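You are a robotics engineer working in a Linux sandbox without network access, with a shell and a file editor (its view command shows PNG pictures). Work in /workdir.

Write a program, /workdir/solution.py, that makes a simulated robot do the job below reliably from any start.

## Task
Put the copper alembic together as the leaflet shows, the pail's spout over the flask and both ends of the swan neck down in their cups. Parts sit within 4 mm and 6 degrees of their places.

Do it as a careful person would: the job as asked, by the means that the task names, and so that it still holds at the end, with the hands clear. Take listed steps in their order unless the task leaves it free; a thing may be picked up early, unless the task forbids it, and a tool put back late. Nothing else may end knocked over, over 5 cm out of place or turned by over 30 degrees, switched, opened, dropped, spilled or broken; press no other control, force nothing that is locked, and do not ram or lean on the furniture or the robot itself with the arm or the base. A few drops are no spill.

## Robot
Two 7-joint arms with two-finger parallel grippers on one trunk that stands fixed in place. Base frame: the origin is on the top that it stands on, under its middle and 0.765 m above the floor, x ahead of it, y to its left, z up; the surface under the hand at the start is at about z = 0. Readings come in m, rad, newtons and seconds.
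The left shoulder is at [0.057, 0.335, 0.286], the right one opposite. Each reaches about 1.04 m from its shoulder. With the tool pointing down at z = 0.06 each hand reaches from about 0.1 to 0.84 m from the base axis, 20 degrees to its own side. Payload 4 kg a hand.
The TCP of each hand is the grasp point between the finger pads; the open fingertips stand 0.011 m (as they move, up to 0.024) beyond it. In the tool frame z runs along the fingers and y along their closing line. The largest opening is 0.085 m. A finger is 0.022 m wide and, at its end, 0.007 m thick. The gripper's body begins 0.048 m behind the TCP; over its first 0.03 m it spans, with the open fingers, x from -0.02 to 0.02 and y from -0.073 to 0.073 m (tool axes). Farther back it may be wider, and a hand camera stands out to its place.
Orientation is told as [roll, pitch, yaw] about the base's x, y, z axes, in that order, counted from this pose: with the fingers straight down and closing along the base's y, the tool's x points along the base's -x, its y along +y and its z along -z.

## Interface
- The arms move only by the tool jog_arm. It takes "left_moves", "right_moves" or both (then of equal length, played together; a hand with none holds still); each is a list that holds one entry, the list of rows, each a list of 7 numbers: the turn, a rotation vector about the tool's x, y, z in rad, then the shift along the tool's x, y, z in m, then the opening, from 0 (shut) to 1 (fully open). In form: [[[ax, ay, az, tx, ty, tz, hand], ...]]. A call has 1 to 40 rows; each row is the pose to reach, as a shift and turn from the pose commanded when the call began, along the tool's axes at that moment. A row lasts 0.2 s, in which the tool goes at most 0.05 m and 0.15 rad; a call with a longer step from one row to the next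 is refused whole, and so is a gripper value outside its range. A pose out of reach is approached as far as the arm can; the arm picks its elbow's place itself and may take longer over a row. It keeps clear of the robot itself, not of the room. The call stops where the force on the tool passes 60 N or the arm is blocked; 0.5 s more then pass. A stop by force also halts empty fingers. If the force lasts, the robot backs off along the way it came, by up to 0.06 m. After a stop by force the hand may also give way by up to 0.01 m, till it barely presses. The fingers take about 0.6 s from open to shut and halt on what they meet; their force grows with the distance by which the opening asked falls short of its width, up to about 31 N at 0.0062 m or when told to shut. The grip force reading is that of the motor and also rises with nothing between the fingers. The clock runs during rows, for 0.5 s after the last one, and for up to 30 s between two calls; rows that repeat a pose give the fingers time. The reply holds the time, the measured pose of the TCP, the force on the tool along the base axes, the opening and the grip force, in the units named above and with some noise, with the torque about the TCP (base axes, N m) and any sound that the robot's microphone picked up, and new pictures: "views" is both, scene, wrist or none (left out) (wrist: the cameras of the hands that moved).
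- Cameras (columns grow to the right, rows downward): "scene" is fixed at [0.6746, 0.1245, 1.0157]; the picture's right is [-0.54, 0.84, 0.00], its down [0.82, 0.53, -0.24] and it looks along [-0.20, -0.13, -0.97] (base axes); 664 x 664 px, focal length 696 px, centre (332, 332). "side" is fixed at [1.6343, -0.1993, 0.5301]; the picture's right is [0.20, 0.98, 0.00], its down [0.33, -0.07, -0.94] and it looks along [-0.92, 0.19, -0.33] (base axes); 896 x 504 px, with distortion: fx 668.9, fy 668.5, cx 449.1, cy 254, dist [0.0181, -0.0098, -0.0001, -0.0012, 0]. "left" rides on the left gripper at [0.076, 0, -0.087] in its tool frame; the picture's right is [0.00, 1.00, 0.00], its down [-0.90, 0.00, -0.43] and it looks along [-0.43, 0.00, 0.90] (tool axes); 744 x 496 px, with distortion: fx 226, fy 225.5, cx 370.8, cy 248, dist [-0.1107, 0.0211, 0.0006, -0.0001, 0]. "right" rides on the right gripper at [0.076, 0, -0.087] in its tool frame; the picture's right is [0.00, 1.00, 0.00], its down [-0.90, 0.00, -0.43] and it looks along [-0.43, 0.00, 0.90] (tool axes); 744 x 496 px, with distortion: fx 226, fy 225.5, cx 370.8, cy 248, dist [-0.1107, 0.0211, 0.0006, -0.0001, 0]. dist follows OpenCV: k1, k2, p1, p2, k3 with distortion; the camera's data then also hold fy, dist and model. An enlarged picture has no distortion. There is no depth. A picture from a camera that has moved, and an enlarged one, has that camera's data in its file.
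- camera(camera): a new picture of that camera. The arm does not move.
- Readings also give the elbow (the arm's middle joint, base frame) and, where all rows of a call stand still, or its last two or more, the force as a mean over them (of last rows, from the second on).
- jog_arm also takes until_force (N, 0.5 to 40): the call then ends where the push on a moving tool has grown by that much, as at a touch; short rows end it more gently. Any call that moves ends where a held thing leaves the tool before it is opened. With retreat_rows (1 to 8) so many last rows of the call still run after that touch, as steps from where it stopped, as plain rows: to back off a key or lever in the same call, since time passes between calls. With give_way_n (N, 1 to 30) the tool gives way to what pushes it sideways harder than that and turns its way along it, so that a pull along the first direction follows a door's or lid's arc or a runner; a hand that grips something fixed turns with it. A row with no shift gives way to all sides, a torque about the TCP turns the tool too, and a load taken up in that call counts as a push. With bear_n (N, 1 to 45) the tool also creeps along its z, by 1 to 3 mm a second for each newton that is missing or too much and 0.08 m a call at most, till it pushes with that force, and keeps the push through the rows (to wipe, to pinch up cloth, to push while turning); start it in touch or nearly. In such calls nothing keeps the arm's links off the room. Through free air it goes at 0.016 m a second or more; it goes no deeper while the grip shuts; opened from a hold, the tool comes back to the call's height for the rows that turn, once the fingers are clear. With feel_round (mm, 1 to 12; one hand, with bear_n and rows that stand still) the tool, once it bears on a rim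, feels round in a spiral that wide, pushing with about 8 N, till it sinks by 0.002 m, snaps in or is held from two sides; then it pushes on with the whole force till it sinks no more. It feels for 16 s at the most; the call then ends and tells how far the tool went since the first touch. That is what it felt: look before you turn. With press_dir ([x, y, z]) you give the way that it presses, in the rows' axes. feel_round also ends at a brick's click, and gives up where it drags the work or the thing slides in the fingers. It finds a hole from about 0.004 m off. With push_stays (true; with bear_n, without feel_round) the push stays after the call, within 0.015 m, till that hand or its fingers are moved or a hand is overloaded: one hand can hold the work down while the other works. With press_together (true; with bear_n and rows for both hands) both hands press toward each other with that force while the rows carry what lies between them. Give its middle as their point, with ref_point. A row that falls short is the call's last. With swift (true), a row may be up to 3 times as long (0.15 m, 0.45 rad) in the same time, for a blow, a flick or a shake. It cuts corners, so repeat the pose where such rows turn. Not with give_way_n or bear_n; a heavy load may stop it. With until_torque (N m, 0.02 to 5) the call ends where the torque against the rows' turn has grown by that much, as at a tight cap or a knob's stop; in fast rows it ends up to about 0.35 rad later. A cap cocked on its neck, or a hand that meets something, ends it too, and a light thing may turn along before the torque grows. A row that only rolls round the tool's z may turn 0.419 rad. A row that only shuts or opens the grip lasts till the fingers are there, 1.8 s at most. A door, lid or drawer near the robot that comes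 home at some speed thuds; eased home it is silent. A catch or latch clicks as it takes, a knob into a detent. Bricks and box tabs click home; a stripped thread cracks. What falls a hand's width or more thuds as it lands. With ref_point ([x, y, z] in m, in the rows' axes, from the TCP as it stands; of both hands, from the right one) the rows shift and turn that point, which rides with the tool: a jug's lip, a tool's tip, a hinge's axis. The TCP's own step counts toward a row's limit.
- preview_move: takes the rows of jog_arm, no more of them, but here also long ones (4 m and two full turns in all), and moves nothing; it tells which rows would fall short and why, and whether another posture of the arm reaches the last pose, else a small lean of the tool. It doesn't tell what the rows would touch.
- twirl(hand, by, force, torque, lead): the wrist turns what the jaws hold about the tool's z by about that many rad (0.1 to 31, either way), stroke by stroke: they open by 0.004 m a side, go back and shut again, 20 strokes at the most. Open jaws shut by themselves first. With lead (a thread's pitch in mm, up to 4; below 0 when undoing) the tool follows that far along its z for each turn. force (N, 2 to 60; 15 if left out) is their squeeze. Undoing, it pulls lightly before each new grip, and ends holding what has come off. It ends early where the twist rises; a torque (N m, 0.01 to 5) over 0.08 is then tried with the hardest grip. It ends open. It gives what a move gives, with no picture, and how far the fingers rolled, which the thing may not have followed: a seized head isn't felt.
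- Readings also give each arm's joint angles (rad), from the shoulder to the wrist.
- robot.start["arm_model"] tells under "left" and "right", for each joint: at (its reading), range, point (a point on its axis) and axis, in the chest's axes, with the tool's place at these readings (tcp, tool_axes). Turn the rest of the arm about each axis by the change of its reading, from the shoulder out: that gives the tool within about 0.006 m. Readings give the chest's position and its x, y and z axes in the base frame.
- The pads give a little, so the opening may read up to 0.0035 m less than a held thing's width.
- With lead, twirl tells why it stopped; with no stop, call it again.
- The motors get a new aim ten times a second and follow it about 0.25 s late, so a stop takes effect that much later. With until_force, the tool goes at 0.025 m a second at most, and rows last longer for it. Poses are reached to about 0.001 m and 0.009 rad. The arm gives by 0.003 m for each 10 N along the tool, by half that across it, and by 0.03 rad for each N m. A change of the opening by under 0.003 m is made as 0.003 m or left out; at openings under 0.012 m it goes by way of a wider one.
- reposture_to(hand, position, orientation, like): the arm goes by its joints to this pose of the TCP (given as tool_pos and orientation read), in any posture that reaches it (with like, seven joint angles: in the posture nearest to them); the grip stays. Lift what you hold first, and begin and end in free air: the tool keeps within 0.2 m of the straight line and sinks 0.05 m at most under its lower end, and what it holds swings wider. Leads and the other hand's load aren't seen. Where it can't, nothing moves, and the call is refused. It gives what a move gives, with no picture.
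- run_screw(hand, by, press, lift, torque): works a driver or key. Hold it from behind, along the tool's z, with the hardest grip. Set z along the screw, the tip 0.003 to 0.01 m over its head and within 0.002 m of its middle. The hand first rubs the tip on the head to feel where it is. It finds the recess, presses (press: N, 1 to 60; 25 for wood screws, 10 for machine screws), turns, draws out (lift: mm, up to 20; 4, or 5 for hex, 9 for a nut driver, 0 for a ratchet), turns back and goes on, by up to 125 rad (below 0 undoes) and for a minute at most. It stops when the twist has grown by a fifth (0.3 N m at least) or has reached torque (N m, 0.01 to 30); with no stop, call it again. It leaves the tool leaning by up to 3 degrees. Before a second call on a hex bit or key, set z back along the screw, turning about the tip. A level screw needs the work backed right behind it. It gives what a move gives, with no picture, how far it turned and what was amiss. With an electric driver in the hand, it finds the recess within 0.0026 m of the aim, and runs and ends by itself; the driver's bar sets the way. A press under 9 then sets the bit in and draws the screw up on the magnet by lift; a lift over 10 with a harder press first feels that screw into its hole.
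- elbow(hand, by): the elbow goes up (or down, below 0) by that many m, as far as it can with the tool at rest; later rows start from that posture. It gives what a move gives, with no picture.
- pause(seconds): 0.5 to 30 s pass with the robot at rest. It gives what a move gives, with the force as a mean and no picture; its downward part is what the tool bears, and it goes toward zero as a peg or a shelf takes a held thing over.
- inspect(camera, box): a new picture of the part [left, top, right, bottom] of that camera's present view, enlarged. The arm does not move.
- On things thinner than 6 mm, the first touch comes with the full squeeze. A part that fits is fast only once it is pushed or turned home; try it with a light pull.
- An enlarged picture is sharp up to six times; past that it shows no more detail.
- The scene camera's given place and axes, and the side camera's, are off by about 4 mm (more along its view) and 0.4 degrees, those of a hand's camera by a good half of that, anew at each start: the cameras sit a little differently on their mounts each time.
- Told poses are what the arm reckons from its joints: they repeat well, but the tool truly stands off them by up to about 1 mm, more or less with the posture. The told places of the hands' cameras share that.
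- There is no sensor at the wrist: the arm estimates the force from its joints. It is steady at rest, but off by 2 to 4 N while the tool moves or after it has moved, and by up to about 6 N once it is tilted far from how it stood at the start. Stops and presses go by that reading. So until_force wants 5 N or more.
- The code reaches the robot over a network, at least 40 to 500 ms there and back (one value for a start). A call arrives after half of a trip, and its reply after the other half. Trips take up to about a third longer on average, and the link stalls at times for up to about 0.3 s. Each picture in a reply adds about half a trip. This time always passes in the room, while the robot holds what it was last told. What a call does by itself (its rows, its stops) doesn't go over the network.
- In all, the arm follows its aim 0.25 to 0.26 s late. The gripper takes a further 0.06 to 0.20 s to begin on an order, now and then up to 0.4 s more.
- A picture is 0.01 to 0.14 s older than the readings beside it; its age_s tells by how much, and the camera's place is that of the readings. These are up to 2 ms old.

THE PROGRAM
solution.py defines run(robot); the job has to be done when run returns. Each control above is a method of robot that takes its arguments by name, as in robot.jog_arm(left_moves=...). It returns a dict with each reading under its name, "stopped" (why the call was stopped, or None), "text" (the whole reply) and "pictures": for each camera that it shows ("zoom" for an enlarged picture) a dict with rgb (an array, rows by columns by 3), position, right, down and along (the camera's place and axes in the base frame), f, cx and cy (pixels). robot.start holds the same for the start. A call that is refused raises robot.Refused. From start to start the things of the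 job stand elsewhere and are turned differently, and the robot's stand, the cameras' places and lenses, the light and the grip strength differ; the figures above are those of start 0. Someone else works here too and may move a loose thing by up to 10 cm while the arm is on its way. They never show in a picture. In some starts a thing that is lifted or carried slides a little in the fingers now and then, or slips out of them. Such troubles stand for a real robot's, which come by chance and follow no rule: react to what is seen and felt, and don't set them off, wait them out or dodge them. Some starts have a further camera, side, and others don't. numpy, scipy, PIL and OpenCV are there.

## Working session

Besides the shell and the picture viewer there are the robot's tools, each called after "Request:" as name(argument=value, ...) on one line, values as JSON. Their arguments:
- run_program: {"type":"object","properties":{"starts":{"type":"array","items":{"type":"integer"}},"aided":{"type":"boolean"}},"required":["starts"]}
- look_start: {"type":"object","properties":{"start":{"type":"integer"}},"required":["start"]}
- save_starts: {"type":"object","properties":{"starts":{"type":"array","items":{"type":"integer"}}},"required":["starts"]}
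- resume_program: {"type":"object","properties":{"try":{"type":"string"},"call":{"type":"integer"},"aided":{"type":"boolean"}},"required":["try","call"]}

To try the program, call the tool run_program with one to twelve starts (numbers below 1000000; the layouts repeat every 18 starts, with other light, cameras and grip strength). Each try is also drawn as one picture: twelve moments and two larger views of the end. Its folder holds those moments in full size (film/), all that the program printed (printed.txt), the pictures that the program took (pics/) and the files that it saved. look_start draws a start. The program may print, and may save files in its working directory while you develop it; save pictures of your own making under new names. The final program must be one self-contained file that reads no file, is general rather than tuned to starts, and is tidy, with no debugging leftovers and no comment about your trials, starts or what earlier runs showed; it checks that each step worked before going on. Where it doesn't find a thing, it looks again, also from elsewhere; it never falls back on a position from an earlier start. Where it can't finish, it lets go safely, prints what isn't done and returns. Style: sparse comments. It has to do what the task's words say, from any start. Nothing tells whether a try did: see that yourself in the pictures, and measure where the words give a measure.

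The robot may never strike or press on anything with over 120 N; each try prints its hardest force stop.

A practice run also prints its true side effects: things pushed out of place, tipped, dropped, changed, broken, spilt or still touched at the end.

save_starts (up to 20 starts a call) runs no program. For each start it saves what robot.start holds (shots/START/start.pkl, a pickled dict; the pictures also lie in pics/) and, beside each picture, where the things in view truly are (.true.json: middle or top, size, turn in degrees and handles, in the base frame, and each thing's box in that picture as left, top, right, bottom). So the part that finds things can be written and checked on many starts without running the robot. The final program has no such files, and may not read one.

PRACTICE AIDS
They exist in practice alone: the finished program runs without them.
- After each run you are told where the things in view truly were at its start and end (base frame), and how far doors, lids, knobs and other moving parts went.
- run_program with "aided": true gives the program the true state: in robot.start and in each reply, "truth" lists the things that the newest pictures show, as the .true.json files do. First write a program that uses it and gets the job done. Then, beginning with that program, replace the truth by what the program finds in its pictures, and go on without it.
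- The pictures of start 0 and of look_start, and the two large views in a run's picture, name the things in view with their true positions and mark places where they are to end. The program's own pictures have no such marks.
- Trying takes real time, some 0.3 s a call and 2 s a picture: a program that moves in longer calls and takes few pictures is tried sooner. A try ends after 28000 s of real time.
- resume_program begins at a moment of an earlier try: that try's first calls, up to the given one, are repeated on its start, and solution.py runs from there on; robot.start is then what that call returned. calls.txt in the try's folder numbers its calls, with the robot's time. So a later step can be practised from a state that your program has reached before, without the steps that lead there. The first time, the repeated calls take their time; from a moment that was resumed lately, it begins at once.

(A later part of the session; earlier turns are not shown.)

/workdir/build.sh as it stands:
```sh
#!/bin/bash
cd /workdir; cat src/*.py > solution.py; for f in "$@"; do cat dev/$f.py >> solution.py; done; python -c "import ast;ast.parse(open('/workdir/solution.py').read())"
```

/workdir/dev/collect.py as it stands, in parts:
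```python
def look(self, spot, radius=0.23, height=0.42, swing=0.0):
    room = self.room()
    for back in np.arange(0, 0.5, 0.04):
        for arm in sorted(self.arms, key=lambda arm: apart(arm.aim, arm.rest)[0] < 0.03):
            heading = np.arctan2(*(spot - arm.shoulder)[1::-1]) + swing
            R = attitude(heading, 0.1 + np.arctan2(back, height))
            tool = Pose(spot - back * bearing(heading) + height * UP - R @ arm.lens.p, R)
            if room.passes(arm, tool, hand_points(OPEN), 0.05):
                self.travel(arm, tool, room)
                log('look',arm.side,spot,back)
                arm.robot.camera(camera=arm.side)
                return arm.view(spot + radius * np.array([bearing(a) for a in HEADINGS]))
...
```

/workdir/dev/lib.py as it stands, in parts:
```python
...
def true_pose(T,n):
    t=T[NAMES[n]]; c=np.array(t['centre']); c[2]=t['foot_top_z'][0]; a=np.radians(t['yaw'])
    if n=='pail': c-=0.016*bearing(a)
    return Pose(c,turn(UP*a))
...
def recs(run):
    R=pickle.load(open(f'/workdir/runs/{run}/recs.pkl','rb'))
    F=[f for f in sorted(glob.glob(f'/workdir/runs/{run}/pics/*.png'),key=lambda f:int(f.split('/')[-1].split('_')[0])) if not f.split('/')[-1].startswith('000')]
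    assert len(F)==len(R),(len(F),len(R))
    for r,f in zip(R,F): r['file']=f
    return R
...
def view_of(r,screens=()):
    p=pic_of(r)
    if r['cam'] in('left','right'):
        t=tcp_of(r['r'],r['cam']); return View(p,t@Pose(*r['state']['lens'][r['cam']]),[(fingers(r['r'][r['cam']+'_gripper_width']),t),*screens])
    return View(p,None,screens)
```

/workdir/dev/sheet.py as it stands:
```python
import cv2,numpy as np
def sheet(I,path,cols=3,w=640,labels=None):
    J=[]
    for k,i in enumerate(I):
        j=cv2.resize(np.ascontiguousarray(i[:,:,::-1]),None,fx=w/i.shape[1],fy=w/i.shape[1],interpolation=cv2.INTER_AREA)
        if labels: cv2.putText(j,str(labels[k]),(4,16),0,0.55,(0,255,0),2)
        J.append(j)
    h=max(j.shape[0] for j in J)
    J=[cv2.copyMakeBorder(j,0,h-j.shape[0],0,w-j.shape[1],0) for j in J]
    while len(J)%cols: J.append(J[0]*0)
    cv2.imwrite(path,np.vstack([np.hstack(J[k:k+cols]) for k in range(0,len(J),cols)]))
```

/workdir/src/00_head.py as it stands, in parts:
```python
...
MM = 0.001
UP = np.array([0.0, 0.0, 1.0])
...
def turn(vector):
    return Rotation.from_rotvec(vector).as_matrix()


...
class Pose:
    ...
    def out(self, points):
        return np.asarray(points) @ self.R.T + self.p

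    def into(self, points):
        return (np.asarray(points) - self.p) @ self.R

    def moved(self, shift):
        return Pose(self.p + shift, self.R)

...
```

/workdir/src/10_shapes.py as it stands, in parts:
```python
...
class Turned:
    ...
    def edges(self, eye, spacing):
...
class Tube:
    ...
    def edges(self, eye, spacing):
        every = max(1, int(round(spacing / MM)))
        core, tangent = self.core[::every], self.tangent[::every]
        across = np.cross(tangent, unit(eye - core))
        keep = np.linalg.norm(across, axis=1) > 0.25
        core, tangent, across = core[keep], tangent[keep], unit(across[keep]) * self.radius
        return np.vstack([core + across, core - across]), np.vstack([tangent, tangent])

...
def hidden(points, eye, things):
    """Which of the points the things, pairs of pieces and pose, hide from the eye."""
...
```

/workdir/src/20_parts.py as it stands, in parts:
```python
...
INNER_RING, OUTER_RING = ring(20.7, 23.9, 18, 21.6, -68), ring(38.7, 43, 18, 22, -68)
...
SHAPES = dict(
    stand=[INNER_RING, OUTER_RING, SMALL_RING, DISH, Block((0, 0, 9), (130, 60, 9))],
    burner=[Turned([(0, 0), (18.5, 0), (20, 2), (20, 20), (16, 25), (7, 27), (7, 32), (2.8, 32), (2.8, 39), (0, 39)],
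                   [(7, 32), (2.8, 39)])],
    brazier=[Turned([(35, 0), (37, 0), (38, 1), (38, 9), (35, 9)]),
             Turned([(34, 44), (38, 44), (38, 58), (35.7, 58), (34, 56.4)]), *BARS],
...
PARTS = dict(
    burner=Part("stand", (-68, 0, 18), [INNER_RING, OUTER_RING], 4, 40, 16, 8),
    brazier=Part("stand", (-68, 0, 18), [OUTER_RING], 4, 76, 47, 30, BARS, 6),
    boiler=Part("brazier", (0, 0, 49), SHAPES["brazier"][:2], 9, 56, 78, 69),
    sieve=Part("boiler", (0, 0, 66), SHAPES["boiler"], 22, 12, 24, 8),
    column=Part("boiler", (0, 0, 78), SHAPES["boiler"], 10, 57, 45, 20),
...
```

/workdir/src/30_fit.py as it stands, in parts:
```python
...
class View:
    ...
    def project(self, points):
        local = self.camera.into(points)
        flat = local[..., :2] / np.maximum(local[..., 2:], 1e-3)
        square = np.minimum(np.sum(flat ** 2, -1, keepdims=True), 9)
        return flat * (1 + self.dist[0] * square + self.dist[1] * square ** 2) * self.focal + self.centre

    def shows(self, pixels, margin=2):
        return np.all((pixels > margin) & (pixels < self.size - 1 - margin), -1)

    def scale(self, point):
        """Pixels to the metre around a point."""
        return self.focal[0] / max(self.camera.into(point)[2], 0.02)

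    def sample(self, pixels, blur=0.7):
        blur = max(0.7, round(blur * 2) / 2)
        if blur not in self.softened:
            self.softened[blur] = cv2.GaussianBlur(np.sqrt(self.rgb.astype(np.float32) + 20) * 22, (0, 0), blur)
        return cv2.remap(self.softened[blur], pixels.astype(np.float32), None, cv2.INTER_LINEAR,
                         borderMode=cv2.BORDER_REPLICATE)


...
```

View /workdir/view/a.png

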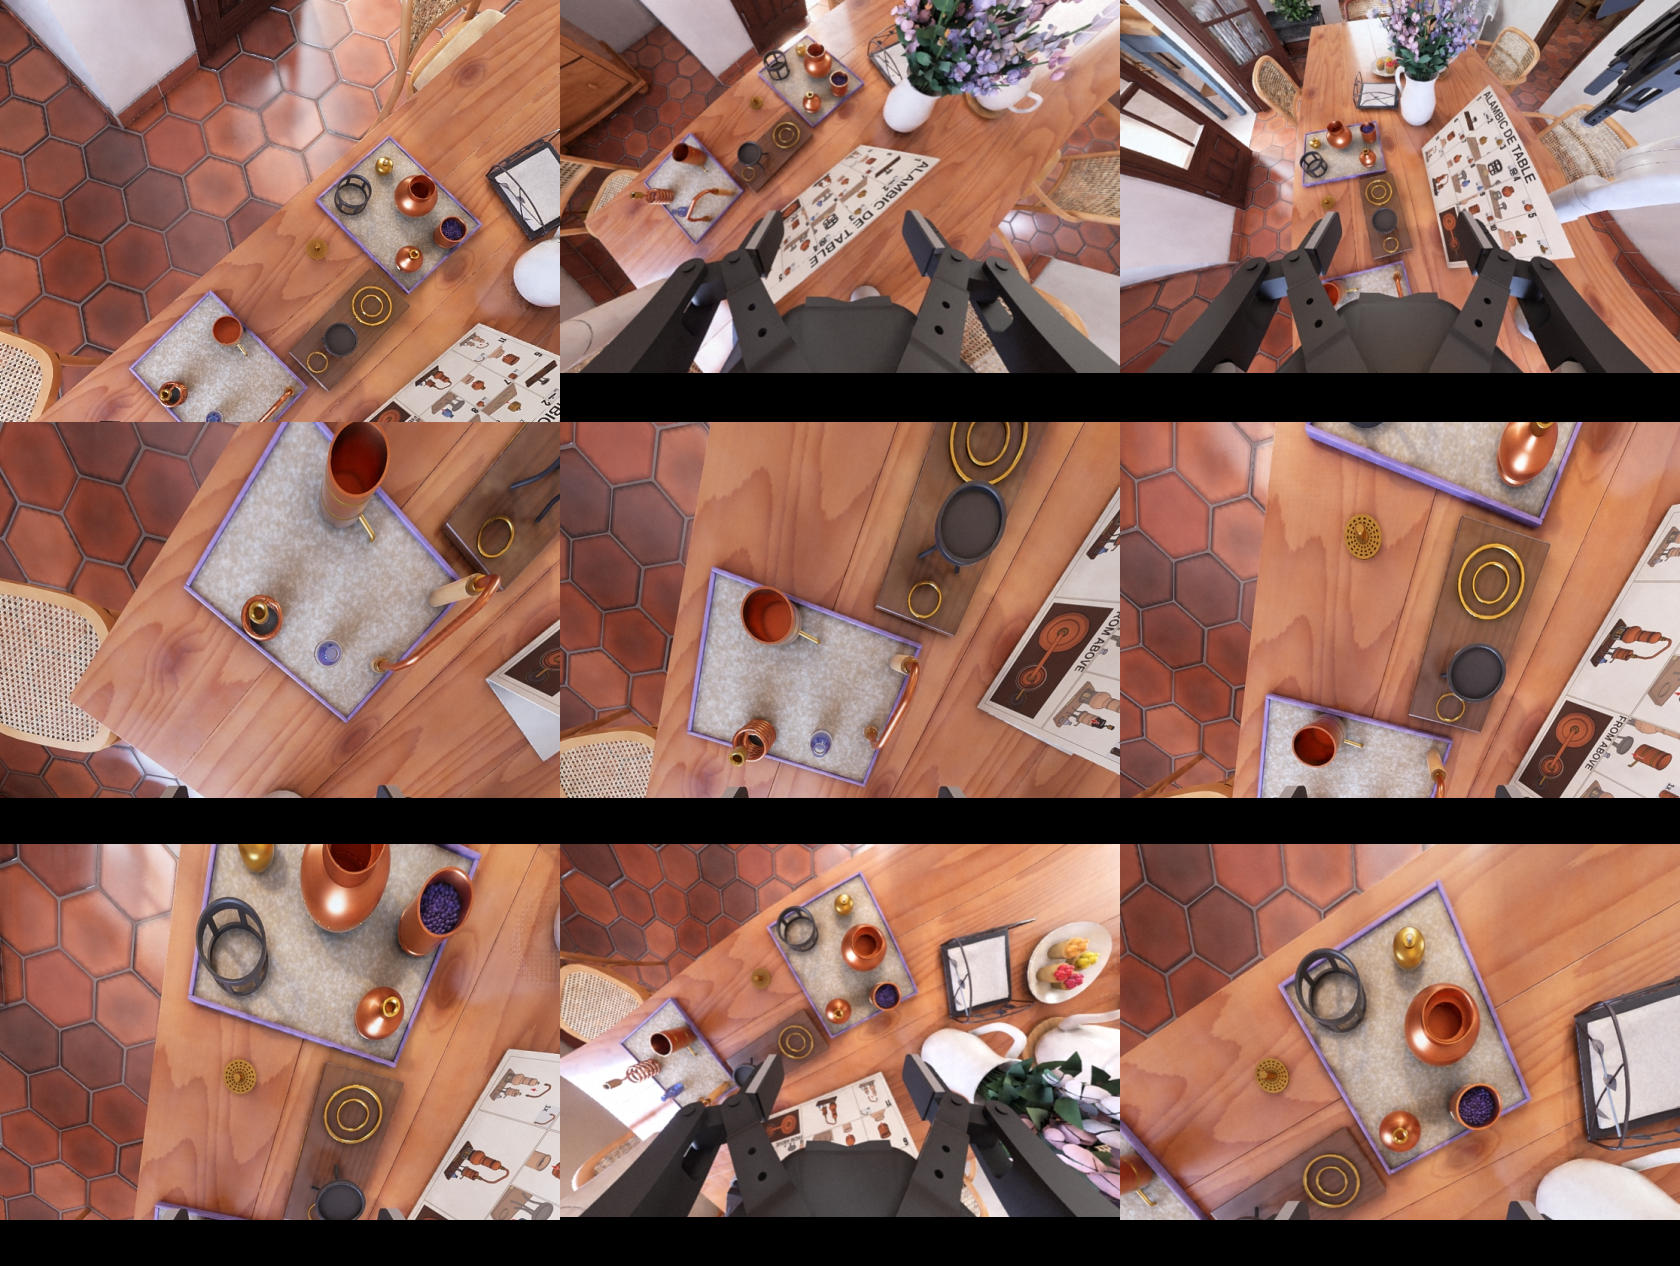

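```bash
cd /workdir; sed -i 's/attitude(heading, 0.1 + /attitude(heading, 0.18 + /' dev/collect.py; ./build.sh tail collect
```

```text
(no output)
```

Request:
run_program(starts=[19,20,26,27,28,29,30,31,32,33,34,35], aided=true)

```text
start 19: the program ran to its end; ended at 65 s after 33 calls; force stops 0; side effects: none; picture: runs/012_start19/film.png
truly, at the start (base frame, m): alembic stand middle [0.49, -0.068, 0.049], turned 139.0 degrees; spirit burner middle [0.867, -0.15, 0.028], turned 134.0 degrees; onion helmet middle [0.643, -0.199, 0.042], turned 134.0 degrees; iron brazier ring middle [0.787, -0.074, 0.037], turned 134.0 degrees; lavender column middle [0.72, -0.298, 0.038], turned 71.0 degrees; copper boiler middle [0.786, -0.214, 0.052], turned 134.0 degrees; swan neck middle [0.31, 0.105, 0.075], turned 134.0 degrees; brass sieve middle [0.686, -0.016, 0.015], turned 9.0 degrees; cooling coil middle [0.299, 0.223, 0.061], turned -85.0 degrees; cooling pail middle [0.449, 0.303, 0.046], turned -45.0 degrees; blue glass flask middle [0.465, 0.202, 0.036], turned -150.0 degrees; flower bunch middle [0.606, -0.491, 0.254], turned 45.0 degrees; alembic part tray middle [0.379, 0.213, 0.043], turned 134.0 degrees; flower jug middle [0.633, -0.493, 0.101], turned -5.0 degrees; teapot lid middle [0.71, -0.831, 0.146], turned 45.0 degrees
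truly, at the end (base frame, m): alembic stand middle [0.49, -0.068, 0.049], turned 139.0 degrees; spirit burner middle [0.867, -0.15, 0.028], turned 134.0 degrees; onion helmet middle [0.643, -0.199, 0.042], turned 134.0 degrees; iron brazier ring middle [0.787, -0.074, 0.037], turned 134.0 degrees; lavender column middle [0.72, -0.298, 0.038], turned 71.0 degrees; copper boiler middle [0.786, -0.214, 0.052], turned 134.0 degrees; swan neck middle [0.31, 0.105, 0.075], turned 134.0 degrees; brass sieve middle [0.686, -0.016, 0.015], turned 9.0 degrees; cooling coil middle [0.299, 0.223, 0.061], turned -85.0 degrees; cooling pail middle [0.449, 0.303, 0.046], turned -45.0 degrees; blue glass flask middle [0.465, 0.202, 0.036], turned -150.0 degrees; alembic part tray middle [0.76, -0.183, 0.007], turned 134.0 degrees; flower bunch middle [0.606, -0.491, 0.254], turned 45.0 degrees; alembic part tray middle [0.379, 0.213, 0.043], turned 134.0 degrees; flower jug middle [0.633, -0.493, 0.101], turned -5.0 degrees

start 20: the program ran to its end; ended at 62 s after 33 calls; force stops 0; side effects: none; picture: runs/012_start20/film.png
truly, at the start (base frame, m): alembic stand middle [0.44, -0.042, 0.049], turned 135.0 degrees; spirit burner middle [0.749, -0.055, 0.028], turned -175.0 degrees; onion helmet middle [0.623, -0.156, 0.042], turned 133.0 degrees; iron brazier ring middle [0.707, 0.053, 0.029], turned -149.0 degrees; lavender column middle [0.682, -0.244, 0.038], turned 133.0 degrees; copper boiler middle [0.765, -0.174, 0.052], turned 133.0 degrees; swan neck middle [0.276, 0.139, 0.075], turned 134.0 degrees; brass sieve middle [0.591, -0.039, 0.015], turned 126.0 degrees; cooling coil middle [0.283, 0.308, 0.061], turned -32.0 degrees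; cooling pail middle [0.454, 0.257, 0.046], turned 147.0 degrees; blue glass flask middle [0.358, 0.218, 0.036], turned 154.0 degrees; flower bunch middle [0.57, -0.456, 0.254], turned 45.0 degrees; alembic part tray middle [0.345, 0.247, 0.043], turned 134.0 degrees; flower jug middle [0.598, -0.458, 0.101], turned -5.0 degrees; teapot lid middle [0.675, -0.796, 0.146], turned 45.0 degrees; teapot middle [0.68, -0.791, 0.074], turned 41.0 degrees
truly, at the end (base frame, m): alembic stand middle [0.44, -0.042, 0.049], turned 135.0 degrees; spirit burner middle [0.749, -0.055, 0.028], turned -175.0 degrees; onion helmet middle [0.623, -0.156, 0.042], turned 133.0 degrees; iron brazier ring middle [0.707, 0.053, 0.029], turned -149.0 degrees; lavender column middle [0.682, -0.244, 0.038], turned 133.0 degrees; copper boiler middle [0.765, -0.174, 0.052], turned 133.0 degrees; swan neck middle [0.276, 0.139, 0.075], turned 134.0 degrees; brass sieve middle [0.591, -0.039, 0.015], turned 126.0 degrees; cooling coil middle [0.283, 0.308, 0.061], turned -32.0 degrees; cooling pail middle [0.454, 0.257, 0.046], turned 147.0 degrees; blue glass flask middle [0.358, 0.218, 0.036], turned 154.0 degrees; alembic part tray middle [0.74, -0.142, 0.007], turned 133.0 degrees; flower bunch middle [0.57, -0.456, 0.254], turned 45.0 degrees; alembic part tray middle [0.345, 0.247, 0.043], turned 134.0 degrees; flower jug middle [0.598, -0.458, 0.101], turned -5.0 degrees; wire napkin holder middle [0.788, -0.477, 0.046], turned 31.0 degrees

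start 26: the program ran to its end; ended at 59 s after 33 calls; force stops 0; side effects: none; picture: runs/012_start26/film.png
truly, at the start (base frame, m): alembic stand middle [0.503, -0.051, 0.049], turned 131.0 degrees; spirit burner middle [0.649, -0.022, 0.02], turned 142.0 degrees; onion helmet middle [0.687, -0.161, 0.042], turned 134.0 degrees; iron brazier ring middle [0.831, -0.036, 0.037], turned 134.0 degrees; lavender column middle [0.748, -0.248, 0.038], turned 134.0 degrees; copper boiler middle [0.83, -0.176, 0.052], turned 134.0 degrees; swan neck middle [0.336, 0.139, 0.075], turned 134.0 degrees; brass sieve middle [0.748, -0.078, 0.023], turned 55.0 degrees; cooling coil middle [0.466, 0.216, 0.061], turned 137.0 degrees; cooling pail middle [0.405, 0.359, 0.046], turned 178.0 degrees; blue glass flask middle [0.317, 0.257, 0.036], turned -29.0 degrees; alembic part tray middle [0.404, 0.248, 0.043], turned 134.0 degrees; flower bunch middle [0.641, -0.456, 0.254], turned 45.0 degrees; flower jug middle [0.668, -0.458, 0.101], turned -5.0 degrees; teapot lid middle [0.746, -0.795, 0.146], turned 45.0 degrees; teapot middle [0.751, -0.791, 0.074], turned 41.0 degrees
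truly, at the end (base frame, m): alembic stand middle [0.503, -0.051, 0.049], turned 131.0 degrees; spirit burner middle [0.649, -0.022, 0.02], turned 142.0 degrees; onion helmet middle [0.687, -0.161, 0.042], turned 134.0 degrees; iron brazier ring middle [0.831, -0.036, 0.037], turned 134.0 degrees; lavender column middle [0.748, -0.248, 0.038], turned 134.0 degrees; copper boiler middle [0.83, -0.176, 0.052], turned 134.0 degrees; swan neck middle [0.336, 0.139, 0.075], turned 134.0 degrees; brass sieve middle [0.748, -0.078, 0.023], turned 55.0 degrees; cooling coil middle [0.466, 0.216, 0.061], turned 137.0 degrees; cooling pail middle [0.405, 0.359, 0.046], turned 178.0 degrees; blue glass flask middle [0.317, 0.257, 0.036], turned -29.0 degrees; flower bunch middle [0.641, -0.456, 0.254], turned 45.0 degrees; alembic part tray middle [0.804, -0.145, 0.007], turned 134.0 degrees; flower jug middle [0.668, -0.458, 0.101], turned -5.0 degrees; alembic part tray middle [0.404, 0.248, 0.043], turned 134.0 degrees

start 27: the program ran to its end; ended at 71 s after 34 calls; force stops 0; side effects: none; picture: runs/012_start27/film.png
truly, at the start (base frame, m): alembic stand middle [0.44, -0.04, 0.049], turned 135.0 degrees; spirit burner middle [0.597, 0.011, 0.02], turned 145.0 degrees; onion helmet middle [0.608, -0.163, 0.042], turned 134.0 degrees; iron brazier ring middle [0.752, -0.039, 0.037], turned 134.0 degrees; lavender column middle [0.685, 0.046, 0.03], turned 78.0 degrees; copper boiler middle [0.729, -0.21, 0.052], turned 122.0 degrees; swan neck middle [0.274, 0.141, 0.075], turned 134.0 degrees; brass sieve middle [0.68, -0.094, 0.023], turned 134.0 degrees; cooling coil middle [0.363, 0.164, 0.061], turned 134.0 degrees; cooling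 pail middle [0.476, 0.288, 0.046], turned 8.0 degrees; blue glass flask middle [0.309, 0.281, 0.036], turned 11.0 degrees; alembic leaflet middle [0.264, -0.227, 0.133], turned 123.0 degrees; alembic part tray middle [0.344, 0.249, 0.043], turned 134.0 degrees; alembic part tray middle [0.725, -0.148, 0.007], turned 134.0 degrees; flower bunch middle [0.57, -0.456, 0.254], turned 45.0 degrees; flower jug middle [0.598, -0.458, 0.101], turned -5.0 degrees
truly, at the end (base frame, m): alembic stand middle [0.44, -0.04, 0.049], turned 135.0 degrees; spirit burner middle [0.597, 0.011, 0.02], turned 145.0 degrees; onion helmet middle [0.608, -0.163, 0.042], turned 134.0 degrees; iron brazier ring middle [0.752, -0.039, 0.037], turned 134.0 degrees; lavender column middle [0.685, 0.046, 0.03], turned 78.0 degrees; copper boiler middle [0.729, -0.21, 0.052], turned 122.0 degrees; swan neck middle [0.274, 0.141, 0.075], turned 134.0 degrees; brass sieve middle [0.68, -0.094, 0.023], turned 134.0 degrees; cooling coil middle [0.363, 0.164, 0.061], turned 134.0 degrees; cooling pail middle [0.476, 0.288, 0.046], turned 8.0 degrees; blue glass flask middle [0.309, 0.281, 0.036], turned 11.0 degrees; alembic part tray middle [0.725, -0.148, 0.007], turned 134.0 degrees; flower bunch middle [0.57, -0.456, 0.254], turned 45.0 degrees; alembic part tray middle [0.344, 0.249, 0.043], turned 134.0 degrees; flower jug middle [0.598, -0.458, 0.101], turned -5.0 degrees; wire napkin holder middle [0.788, -0.477, 0.046], turned 31.0 degrees

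start 28: the program ran to its end; ended at 75 s after 34 calls; force stops 0; side effects: none; picture: runs/012_start28/film.png
truly, at the start (base frame, m): alembic stand middle [0.511, -0.04, 0.049], turned 135.0 degrees; spirit burner middle [0.675, 0.02, 0.02], turned -97.0 degrees; onion helmet middle [0.679, -0.151, 0.042], turned 134.0 degrees; iron brazier ring middle [0.822, -0.026, 0.037], turned 134.0 degrees; lavender column middle [0.74, -0.238, 0.038], turned 134.0 degrees; copper boiler middle [0.821, -0.166, 0.052], turned 134.0 degrees; swan neck middle [0.345, 0.141, 0.075], turned 134.0 degrees; brass sieve middle [0.873, -0.094, 0.023], turned -38.0 degrees; cooling coil middle [0.329, 0.286, 0.061], turned -68.0 degrees; cooling pail middle [0.444, 0.345, 0.046], turned -96.0 degrees; blue glass flask middle [0.397, 0.158, 0.036], turned -2.0 degrees; alembic leaflet middle [0.344, -0.194, 0.133], turned 138.0 degrees; alembic part tray middle [0.414, 0.249, 0.043], turned 134.0 degrees; flower bunch middle [0.641, -0.456, 0.254], turned 45.0 degrees; flower jug middle [0.668, -0.458, 0.101], turned -5.0 degrees
truly, at the end (base frame, m): alembic stand middle [0.511, -0.04, 0.049], turned 135.0 degrees; spirit burner middle [0.675, 0.02, 0.02], turned -97.0 degrees; onion helmet middle [0.679, -0.151, 0.042], turned 134.0 degrees; iron brazier ring middle [0.822, -0.026, 0.037], turned 134.0 degrees; lavender column middle [0.74, -0.238, 0.038], turned 134.0 degrees; copper boiler middle [0.821, -0.166, 0.052], turned 134.0 degrees; swan neck middle [0.345, 0.141, 0.075], turned 134.0 degrees; brass sieve middle [0.873, -0.094, 0.023], turned -38.0 degrees; cooling coil middle [0.329, 0.286, 0.061], turned -68.0 degrees; cooling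 pail middle [0.444, 0.345, 0.046], turned -96.0 degrees; blue glass flask middle [0.397, 0.158, 0.036], turned -2.0 degrees; flower bunch middle [0.641, -0.456, 0.254], turned 45.0 degrees; alembic part tray middle [0.796, -0.135, 0.007], turned 134.0 degrees; flower jug middle [0.668, -0.458, 0.101], turned -5.0 degrees; alembic part tray middle [0.414, 0.249, 0.043], turned 134.0 degrees; alembic leaflet middle [0.344, -0.194, 0.133], turned 138.0 degrees

start 29: the program ran to its end; ended at 51 s after 33 calls; force stops 0; side effects: none; picture: runs/012_start29/film.png
truly, at the start (base frame, m): alembic stand middle [0.472, 0.052, 0.049], turned 135.0 degrees; spirit burner middle [0.703, 0.141, 0.02], turned -158.0 degrees; onion helmet middle [0.652, -0.051, 0.042], turned 134.0 degrees; iron brazier ring middle [0.868, 0.015, 0.037], turned 153.0 degrees; lavender column middle [0.713, -0.138, 0.038], turned 134.0 degrees; copper boiler middle [0.795, -0.065, 0.052], turned 134.0 degrees; swan neck middle [0.31, 0.247, 0.075], turned 134.0 degrees; brass sieve middle [0.638, 0.069, 0.015], turned 102.0 degrees; cooling coil middle [0.369, 0.274, 0.061], turned 87.0 degrees; cooling pail middle [0.428, 0.394, 0.046], turned 75.0 degrees; blue glass flask middle [0.27, 0.382, 0.036], turned -98.0 degrees; alembic leaflet middle [0.323, -0.094, 0.133], turned 141.0 degrees; alembic part tray middle [0.379, 0.355, 0.043], turned 134.0 degrees; flower bunch middle [0.606, -0.35, 0.254], turned 45.0 degrees
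truly, at the end (base frame, m): alembic stand middle [0.472, 0.052, 0.049], turned 135.0 degrees; spirit burner middle [0.703, 0.141, 0.02], turned -158.0 degrees; onion helmet middle [0.652, -0.051, 0.042], turned 134.0 degrees; iron brazier ring middle [0.868, 0.015, 0.037], turned 153.0 degrees; lavender column middle [0.713, -0.138, 0.038], turned 134.0 degrees; copper boiler middle [0.795, -0.065, 0.052], turned 134.0 degrees; swan neck middle [0.31, 0.247, 0.075], turned 134.0 degrees; brass sieve middle [0.638, 0.069, 0.015], turned 102.0 degrees; cooling coil middle [0.369, 0.274, 0.061], turned 87.0 degrees; cooling pail middle [0.428, 0.394, 0.046], turned 75.0 degrees; blue glass flask middle [0.27, 0.382, 0.036], turned -98.0 degrees; flower bunch middle [0.606, -0.35, 0.254], turned 45.0 degrees; alembic part tray middle [0.769, -0.035, 0.007], turned 134.0 degrees; flower jug middle [0.633, -0.352, 0.101], turned -5.0 degrees; alembic leaflet middle [0.323, -0.094, 0.133], turned 141.0 degrees; wire napkin holder middle [0.824, -0.371, 0.046], turned 31.0 degrees

start 30: the program ran to its end; ended at 63 s after 34 calls; force stops 0; side effects: none; picture: runs/012_start30/film.png
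truly, at the start (base frame, m): alembic stand middle [0.473, 0.058, 0.049], turned 133.0 degrees; spirit burner middle [0.84, 0.019, 0.028], turned -102.0 degrees; onion helmet middle [0.648, -0.061, 0.042], turned 134.0 degrees; iron brazier ring middle [0.674, 0.14, 0.029], turned -69.0 degrees; lavender column middle [0.708, -0.149, 0.038], turned 134.0 degrees; copper boiler middle [0.79, -0.077, 0.052], turned 134.0 degrees; swan neck middle [0.31, 0.247, 0.075], turned 134.0 degrees; brass sieve middle [0.753, 0.06, 0.023], turned -2.0 degrees; cooling coil middle [0.458, 0.333, 0.061], turned -51.0 degrees; cooling pail middle [0.406, 0.475, 0.046], turned 138.0 degrees; blue glass flask middle [0.342, 0.305, 0.036], turned 96.0 degrees; flower bunch middle [0.606, -0.35, 0.254], turned 45.0 degrees; alembic part tray middle [0.379, 0.355, 0.043], turned 134.0 degrees; flower jug middle [0.633, -0.352, 0.101], turned -5.0 degrees
truly, at the end (base frame, m): alembic stand middle [0.473, 0.058, 0.049], turned 133.0 degrees; spirit burner middle [0.84, 0.019, 0.028], turned -102.0 degrees; onion helmet middle [0.648, -0.061, 0.042], turned 134.0 degrees; iron brazier ring middle [0.674, 0.14, 0.029], turned -69.0 degrees; lavender column middle [0.708, -0.149, 0.038], turned 134.0 degrees; copper boiler middle [0.79, -0.077, 0.052], turned 134.0 degrees; swan neck middle [0.31, 0.247, 0.075], turned 134.0 degrees; brass sieve middle [0.753, 0.06, 0.023], turned -2.0 degrees; cooling coil middle [0.458, 0.333, 0.061], turned -51.0 degrees; cooling pail middle [0.406, 0.475, 0.046], turned 138.0 degrees; blue glass flask middle [0.342, 0.305, 0.036], turned 96.0 degrees; flower bunch middle [0.606, -0.35, 0.254], turned 45.0 degrees; alembic part tray middle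 [0.765, -0.046, 0.007], turned 134.0 degrees; alembic leaflet middle [0.291, -0.113, 0.133], turned 125.0 degrees; flower jug middle [0.633, -0.352, 0.101], turned -5.0 degrees; wire napkin holder middle [0.824, -0.371, 0.046], turned 31.0 degrees

start 31: the program ran to its end; ended at 53 s after 34 calls; force stops 0; side effects: none; picture: runs/012_start31/film.png
truly, at the start (base frame, m): alembic stand middle [0.486, 0.072, 0.049], turned 135.0 degrees; spirit burner middle [0.867, -0.009, 0.028], turned 134.0 degrees; onion helmet middle [0.643, -0.057, 0.042], turned 134.0 degrees; iron brazier ring middle [0.787, 0.067, 0.037], turned 134.0 degrees; lavender column middle [0.703, -0.145, 0.038], turned 134.0 degrees; copper boiler middle [0.786, -0.073, 0.052], turned 134.0 degrees; swan neck middle [0.31, 0.247, 0.075], turned 134.0 degrees; brass sieve middle [0.719, 0.175, 0.015], turned -87.0 degrees; cooling coil middle [0.483, 0.339, 0.061], turned 145.0 degrees; cooling pail middle [0.419, 0.427, 0.046], turned -155.0 degrees; blue glass flask middle [0.325, 0.366, 0.036], turned -166.0 degrees; flower bunch middle [0.606, -0.35, 0.254], turned 45.0 degrees; alembic part tray middle [0.379, 0.355, 0.043], turned 134.0 degrees; teapot lid middle [0.711, -0.69, 0.146], turned 45.0 degrees; flower jug middle [0.633, -0.352, 0.101], turned -5.0 degrees; teapot middle [0.715, -0.685, 0.074], turned 41.0 degrees
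truly, at the end (base frame, m): alembic stand middle [0.486, 0.072, 0.049], turned 135.0 degrees; spirit burner middle [0.867, -0.009, 0.028], turned 134.0 degrees; onion helmet middle [0.643, -0.057, 0.042], turned 134.0 degrees; iron brazier ring middle [0.787, 0.067, 0.037], turned 134.0 degrees; lavender column middle [0.703, -0.145, 0.038], turned 134.0 degrees; copper boiler middle [0.786, -0.073, 0.052], turned 134.0 degrees; swan neck middle [0.31, 0.247, 0.075], turned 134.0 degrees; brass sieve middle [0.719, 0.175, 0.015], turned -87.0 degrees; cooling coil middle [0.483, 0.339, 0.061], turned 145.0 degrees; cooling pail middle [0.419, 0.427, 0.046], turned -155.0 degrees; blue glass flask middle [0.325, 0.366, 0.036], turned -166.0 degrees; flower bunch middle [0.606, -0.35, 0.254], turned 45.0 degrees; alembic part tray middle [0.76, -0.042, 0.007], turned 134.0 degrees; flower jug middle [0.633, -0.352, 0.101], turned -5.0 degrees; alembic leaflet middle [0.328, -0.061, 0.133], turned 134.0 degrees; wire napkin holder middle [0.824, -0.371, 0.046], turned 31.0 degrees

start 32: the program ran to its end; ended at 67 s after 34 calls; force stops 0; side effects: none; picture: runs/012_start32/film.png
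truly, at the start (base frame, m): alembic stand middle [0.472, -0.087, 0.049], turned 138.0 degrees; spirit burner middle [0.867, -0.15, 0.028], turned 134.0 degrees; onion helmet middle [0.643, -0.199, 0.042], turned 134.0 degrees; iron brazier ring middle [0.622, -0.043, 0.029], turned -67.0 degrees; lavender column middle [0.703, -0.286, 0.038], turned 134.0 degrees; copper boiler middle [0.786, -0.214, 0.052], turned 134.0 degrees; swan neck middle [0.3, 0.092, 0.075], turned 136.0 degrees; brass sieve middle [0.701, 0.046, 0.015], turned -105.0 degrees; cooling coil middle [0.375, 0.124, 0.061], turned -70.0 degrees; cooling pail middle [0.437, 0.24, 0.046], turned 111.0 degrees; blue glass flask middle [0.294, 0.254, 0.036], turned 17.0 degrees; flower bunch middle [0.606, -0.491, 0.254], turned 45.0 degrees; alembic part tray middle [0.366, 0.203, 0.043], turned 136.0 degrees; alembic leaflet middle [0.305, -0.239, 0.133], turned 128.0 degrees; flower jug middle [0.633, -0.493, 0.101], turned -5.0 degrees; alembic part tray middle [0.76, -0.183, 0.007], turned 134.0 degrees
truly, at the end (base frame, m): alembic stand middle [0.472, -0.087, 0.049], turned 138.0 degrees; spirit burner middle [0.867, -0.15, 0.028], turned 134.0 degrees; onion helmet middle [0.643, -0.199, 0.042], turned 134.0 degrees; iron brazier ring middle [0.622, -0.043, 0.029], turned -67.0 degrees; lavender column middle [0.703, -0.286, 0.038], turned 134.0 degrees; copper boiler middle [0.786, -0.214, 0.052], turned 134.0 degrees; swan neck middle [0.3, 0.092, 0.075], turned 136.0 degrees; brass sieve middle [0.701, 0.046, 0.015], turned -105.0 degrees; cooling coil middle [0.375, 0.124, 0.061], turned -70.0 degrees; cooling pail middle [0.437, 0.24, 0.046], turned 111.0 degrees; blue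 glass flask middle [0.294, 0.254, 0.036], turned 17.0 degrees; alembic part tray middle [0.76, -0.183, 0.007], turned 134.0 degrees; flower bunch middle [0.606, -0.491, 0.254], turned 45.0 degrees; alembic part tray middle [0.366, 0.203, 0.043], turned 136.0 degrees; flower jug middle [0.633, -0.493, 0.101], turned -5.0 degrees

start 33: the program ran to its end; ended at 69 s after 34 calls; force stops 0; side effects: none; picture: runs/012_start33/film.png
truly, at the start (base frame, m): alembic stand middle [0.482, -0.069, 0.049], turned 137.0 degrees; spirit burner middle [0.636, -0.057, 0.02], turned 82.0 degrees; onion helmet middle [0.643, -0.199, 0.042], turned 134.0 degrees; iron brazier ring middle [0.703, 0.018, 0.029], turned -150.0 degrees; lavender column middle [0.703, -0.286, 0.038], turned 134.0 degrees; copper boiler middle [0.786, -0.214, 0.052], turned 134.0 degrees; swan neck middle [0.31, 0.105, 0.075], turned 134.0 degrees; brass sieve middle [0.715, -0.129, 0.023], turned 134.0 degrees; cooling coil middle [0.395, 0.142, 0.061], turned -36.0 degrees; cooling pail middle [0.446, 0.278, 0.046], turned 143.0 degrees; blue glass flask middle [0.294, 0.264, 0.036], turned -99.0 degrees; flower bunch middle [0.606, -0.491, 0.254], turned 45.0 degrees; alembic leaflet middle [0.31, -0.254, 0.133], turned 142.0 degrees; alembic part tray middle [0.379, 0.213, 0.043], turned 134.0 degrees; flower jug middle [0.633, -0.493, 0.101], turned -5.0 degrees; alembic part tray middle [0.76, -0.183, 0.007], turned 134.0 degrees
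truly, at the end (base frame, m): alembic stand middle [0.482, -0.069, 0.049], turned 137.0 degrees; spirit burner middle [0.636, -0.057, 0.02], turned 82.0 degrees; onion helmet middle [0.643, -0.199, 0.042], turned 134.0 degrees; iron brazier ring middle [0.703, 0.018, 0.029], turned -150.0 degrees; lavender column middle [0.703, -0.286, 0.038], turned 134.0 degrees; copper boiler middle [0.786, -0.214, 0.052], turned 134.0 degrees; swan neck middle [0.31, 0.105, 0.075], turned 134.0 degrees; brass sieve middle [0.715, -0.129, 0.023], turned 134.0 degrees; cooling coil middle [0.395, 0.142, 0.061], turned -36.0 degrees; cooling pail middle [0.446, 0.278, 0.046], turned 143.0 degrees; blue glass flask middle [0.294, 0.264, 0.036], turned -99.0 degrees; alembic part tray middle [0.76, -0.183, 0.007], turned 134.0 degrees; flower bunch middle [0.606, -0.491, 0.254], turned 45.0 degrees; alembic part tray middle [0.379, 0.213, 0.043], turned 134.0 degrees; flower jug middle [0.633, -0.493, 0.101], turned -5.0 degrees

start 34: the program ran to its end; ended at 68 s after 34 calls; force stops 0; side effects: none; picture: runs/012_start34/film.png
truly, at the start (base frame, m): alembic stand middle [0.499, -0.049, 0.049], turned 134.0 degrees; spirit burner middle [0.733, 0.055, 0.02], turned -178.0 degrees; onion helmet middle [0.678, -0.163, 0.042], turned 134.0 degrees; iron brazier ring middle [0.88, -0.085, 0.037], turned -124.0 degrees; lavender column middle [0.754, -0.257, 0.038], turned 67.0 degrees; copper boiler middle [0.821, -0.179, 0.052], turned 134.0 degrees; swan neck middle [0.345, 0.141, 0.075], turned 134.0 degrees; brass sieve middle [0.656, -0.007, 0.015], turned -57.0 degrees; cooling coil middle [0.44, 0.185, 0.061], turned -137.0 degrees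; cooling pail middle [0.429, 0.345, 0.046], turned -107.0 degrees; blue glass flask middle [0.334, 0.264, 0.036], turned 110.0 degrees; alembic leaflet middle [0.359, -0.21, 0.133], turned 133.0 degrees; alembic part tray middle [0.414, 0.249, 0.043], turned 134.0 degrees; flower bunch middle [0.641, -0.456, 0.254], turned 45.0 degrees; flower jug middle [0.668, -0.458, 0.101], turned -5.0 degrees
truly, at the end (base frame, m): alembic stand middle [0.499, -0.049, 0.049], turned 134.0 degrees; spirit burner middle [0.733, 0.055, 0.02], turned -178.0 degrees; onion helmet middle [0.678, -0.163, 0.042], turned 134.0 degrees; iron brazier ring middle [0.88, -0.085, 0.037], turned -124.0 degrees; lavender column middle [0.754, -0.257, 0.038], turned 67.0 degrees; copper boiler middle [0.821, -0.179, 0.052], turned 134.0 degrees; swan neck middle [0.345, 0.141, 0.075], turned 134.0 degrees; brass sieve middle [0.656, -0.007, 0.015], turned -57.0 degrees; cooling coil middle [0.44, 0.185, 0.061], turned -137.0 degrees; cooling pail middle [0.429, 0.345, 0.046], turned -107.0 degrees; blue glass flask middle [0.334, 0.264, 0.036], turned 110.0 degrees; flower bunch middle [0.641, -0.456, 0.254], turned 45.0 degrees; alembic part tray middle [0.795, -0.148, 0.007], turned 134.0 degrees; flower jug middle [0.668, -0.458, 0.101], turned -5.0 degrees; alembic part tray middle [0.414, 0.249, 0.043], turned 134.0 degrees; alembic leaflet middle [0.359, -0.21, 0.133], turned 133.0 degrees

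start 35: the program ran to its end; ended at 69 s after 34 calls; force stops 0; side effects: none; picture: runs/012_start35/film.png
truly, at the start (base frame, m): alembic stand middle [0.453, -0.036, 0.049], turned 132.0 degrees; spirit burner middle [0.832, -0.115, 0.028], turned 134.0 degrees; onion helmet middle [0.608, -0.163, 0.042], turned 134.0 degrees; iron brazier ring middle [0.716, -0.053, 0.037], turned -25.0 degrees; lavender column middle [0.668, -0.251, 0.038], turned 134.0 degrees; copper boiler middle [0.75, -0.179, 0.052], turned 134.0 degrees; swan neck middle [0.261, 0.128, 0.075], turned 134.0 degrees; brass sieve middle [0.7, 0.077, 0.015], turned 13.0 degrees; cooling coil middle [0.406, 0.226, 0.061], turned -40.0 degrees; cooling pail middle [0.316, 0.341, 0.046], turned 131.0 degrees; blue glass flask middle [0.444, 0.286, 0.036], turned -1.0 degrees; alembic leaflet middle [0.258, -0.225, 0.133], turned 139.0 degrees; alembic part tray middle [0.33, 0.237, 0.043], turned 134.0 degrees; flower bunch middle [0.57, -0.456, 0.254], turned 45.0 degrees; flower jug middle [0.598, -0.458, 0.101], turned -5.0 degrees; alembic part tray middle [0.725, -0.148, 0.007], turned 134.0 degrees
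truly, at the end (base frame, m): alembic stand middle [0.453, -0.036, 0.049], turned 132.0 degrees; spirit burner middle [0.832, -0.115, 0.028], turned 134.0 degrees; onion helmet middle [0.608, -0.163, 0.042], turned 134.0 degrees; iron brazier ring middle [0.716, -0.053, 0.037], turned -25.0 degrees; lavender column middle [0.668, -0.251, 0.038], turned 134.0 degrees; copper boiler middle [0.75, -0.179, 0.052], turned 134.0 degrees; swan neck middle [0.261, 0.128, 0.075], turned 134.0 degrees; brass sieve middle [0.7, 0.077, 0.015], turned 13.0 degrees; cooling coil middle [0.406, 0.226, 0.061], turned -40.0 degrees; cooling pail middle [0.316, 0.341, 0.046], turned 131.0 degrees; blue glass flask middle [0.444, 0.286, 0.036], turned -1.0 degrees; alembic part tray middle [0.725, -0.148, 0.007], turned 134.0 degrees; flower bunch middle [0.57, -0.456, 0.254], turned 45.0 degrees; alembic part tray middle [0.33, 0.237, 0.043], turned 134.0 degrees; flower jug middle [0.598, -0.458, 0.101], turned -5.0 degrees; wire napkin holder middle [0.788, -0.477, 0.046], turned 31.0 degrees
```

```bash
cd /workdir; cat > src/60_find.py <<'E'
# ---------------------------------------------------------------- searching the table

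class Relief:
    """The edges in several pictures, laid into level planes. They agree at the height of the rim that made them."""

    def __init__(self, views, low, high, cell):
        self.views, self.cell = views, cell
        self.grid = np.dstack(np.meshgrid(*(np.arange(a, b, cell) for a, b in zip(low, high)), [0.0], indexing="ij"))
        self.layers = {}

    def layer(self, level):
        """The direction of the edges, as complex numbers of twice their angle."""
        if level not in self.layers:
            total, count = np.zeros((*self.grid.shape[:2], 2), np.float32), 0.7
            for view in self.views:
                spots = self.grid + 2 * level * self.cell * UP
                coarse = view.shows(view.project(spots[::8, ::8]), -30)
                if not coarse.any():
                    continue
                part = tuple(slice(max(8 * at.min() - 8, 0), 8 * at.max() + 8) for at in np.nonzero(coarse))
                pixels = view.project(spots[part])
                colours = view.sample(pixels, 0.4 * self.cell * view.scale(view.camera.out(0.42 * UP)))
                dx, dy = (cv2.Scharr(colours, -1, *order, scale=1 / 32) for order in ((0, 1), (1, 0)))
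                xx, yy, xy = (np.einsum("ijk,ijk->ij", a, b) for a, b in ((dx, dx), (dy, dy), (dx, dy)))
                shown = np.zeros(total.shape[:2], np.float32)
                shown[part] = view.shows(pixels)
                total[part] += np.dstack([yy - xx, -2 * xy]) * (shown[part] / (xx + yy + 120))[..., None]
                count = count + shown
            self.layers[level] = (total / np.atleast_3d(count)).astype(np.float32)
        return self.layers[level]

    def candidates(self, pieces, stances, count):
        """The likeliest places of a thing, each in the best of the stances, with their scores."""
        size = np.array(self.grid.shape[:2])
        best, choice = np.full(size, -1.0, np.float32), np.zeros(size, int)
        for index, (stance, points, tangents) in enumerate(from_above(pieces, stances)):
            score = np.zeros(size, np.float32)
            for (*shift, level), way in zip(np.rint(points / self.cell / [1, 1, 2]).astype(int), tangents @ [1, 1j, 0]):
                here = tuple(slice(max(-s, 0), n - max(s, 0)) for s, n in zip(shift, size))
                there = tuple(slice(max(s, 0), n + min(s, 0)) for s, n in zip(shift, size))
                score[here] += cv2.transform(self.layer(level)[there], np.array([[(way ** 2).real, (way ** 2).imag]]))
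            score /= len(points)
            choice[score > best] = index
            best = np.maximum(best, score)
        peaks = np.argwhere(best == ndimage.maximum_filter(best, 13))
        peaks = peaks[np.argsort(-best[tuple(peaks.T)])[:count]]
        return [(float(best[i, j]), stances[choice[i, j]].moved(self.grid[i, j])) for i, j in peaks]


def from_above(pieces, stances, count=90):
    for stance in stances:
        eye = stance.into(0.45 * UP)
        points, tangents = (np.vstack(x) for x in zip(*(piece.edges(eye, 2 * MM) for piece in pieces)))
        keep = np.flatnonzero(np.abs(tangents @ stance.R[2]) < 0.8)
        keep = keep[np.linspace(0, len(keep) - 1, min(len(keep), 2 * count)).astype(int)]
        keep = keep[~hidden(points[keep], eye, [(pieces, Pose())])]
        keep = keep[np.linspace(0, len(keep) - 1, min(len(keep), count)).astype(int)]
        yield stance, stance.out(points[keep]), tangents[keep] @ stance.R.T
E
cat > dev/f1.py <<'E'
from lib import *
import time
RUNS=[f'011_start{k}' for k in (18,21,22,23,24,25)]+[f'012_start{k}' for k in (19,20,*range(26,36))]
def data(run):
    R=recs(run); T=R[-1]['truth']
    zooms=[view_of(r) for r in R if r['tag']=='survey' and r['pic']['kind']=='zoom']
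    wide=[view_of(r) for r in R if r['tag']=='flowers']
    return zooms,wide,T,R
if __name__=='__main__':
  for run in RUNS[int(sys.argv[1]):int(sys.argv[2])]:
    zooms,wide,T,R=data(run); t=time.time()
    rel=Relief(zooms,(0.15,-0.42),(1.02,0.6),2*MM); out=[]
    for n in list(PARTS)+['stand']:
        tp=true_pose(T,n)
        if n=='stand': pieces=[INNER_RING,OUTER_RING]; st=[Pose()]; tp=Pose(tp.out([-0.068,0,0])+[0.068,0,0])
        elif n=='neck': pieces=SHAPES[n]; st=[Pose(0.012*UP,turn(a*UP)) for a in np.radians(range(0,360,3))]
        else: pieces=[p for p in SHAPES[n] if isinstance(p,Turned)]; st=[Pose(),Pose(0.008*UP)]
        if n=='coil': pieces=SHAPES[n][:2]
        C=rel.candidates(pieces,st,8)
        hit=[i for i,(s,p) in enumerate(C) if np.linalg.norm((p.p-tp.p)[:2])<7*MM]
        other=max(s for i,(s,p) in enumerate(C) if i not in hit)
        out.append(f'{n[:4]} '+(f'#{hit[0]} {C[hit[0]][0]:.2f}/{other:.2f}' if hit else 'MISS'))
    print(run[-2:],' | '.join(out),'%.0fs'%(time.time()-t))
E
python dev/f1.py 0 3
```

```text
18 burn #0 0.39/0.33 | braz #0 0.56/0.43 | boil #0 0.56/0.35 | siev #1 0.45/0.48 | colu #0 0.57/0.50 | helm #0 0.59/0.35 | flas #0 0.36/0.33 | pail #0 0.63/0.48 | coil #5 0.25/0.37 | neck #1 0.36/0.37 | stan #0 0.70/0.40 8s
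21 burn #0 0.40/0.33 | braz #0 0.52/0.39 | boil #0 0.55/0.32 | siev #0 0.52/0.47 | colu #0 0.60/0.55 | helm #0 0.57/0.32 | flas #0 0.36/0.31 | pail #0 0.67/0.48 | coil #5 0.26/0.33 | neck #1 0.35/0.35 | stan #0 0.68/0.39 8s
22 burn MISS | braz #1 0.45/0.48 | boil #0 0.50/0.37 | siev #1 0.45/0.47 | colu #0 0.60/0.50 | helm #0 0.54/0.34 | flas #1 0.39/0.39 | pail #0 0.70/0.50 | coil #0 0.42/0.40 | neck #0 0.40/0.33 | stan #0 0.71/0.39 8s
```

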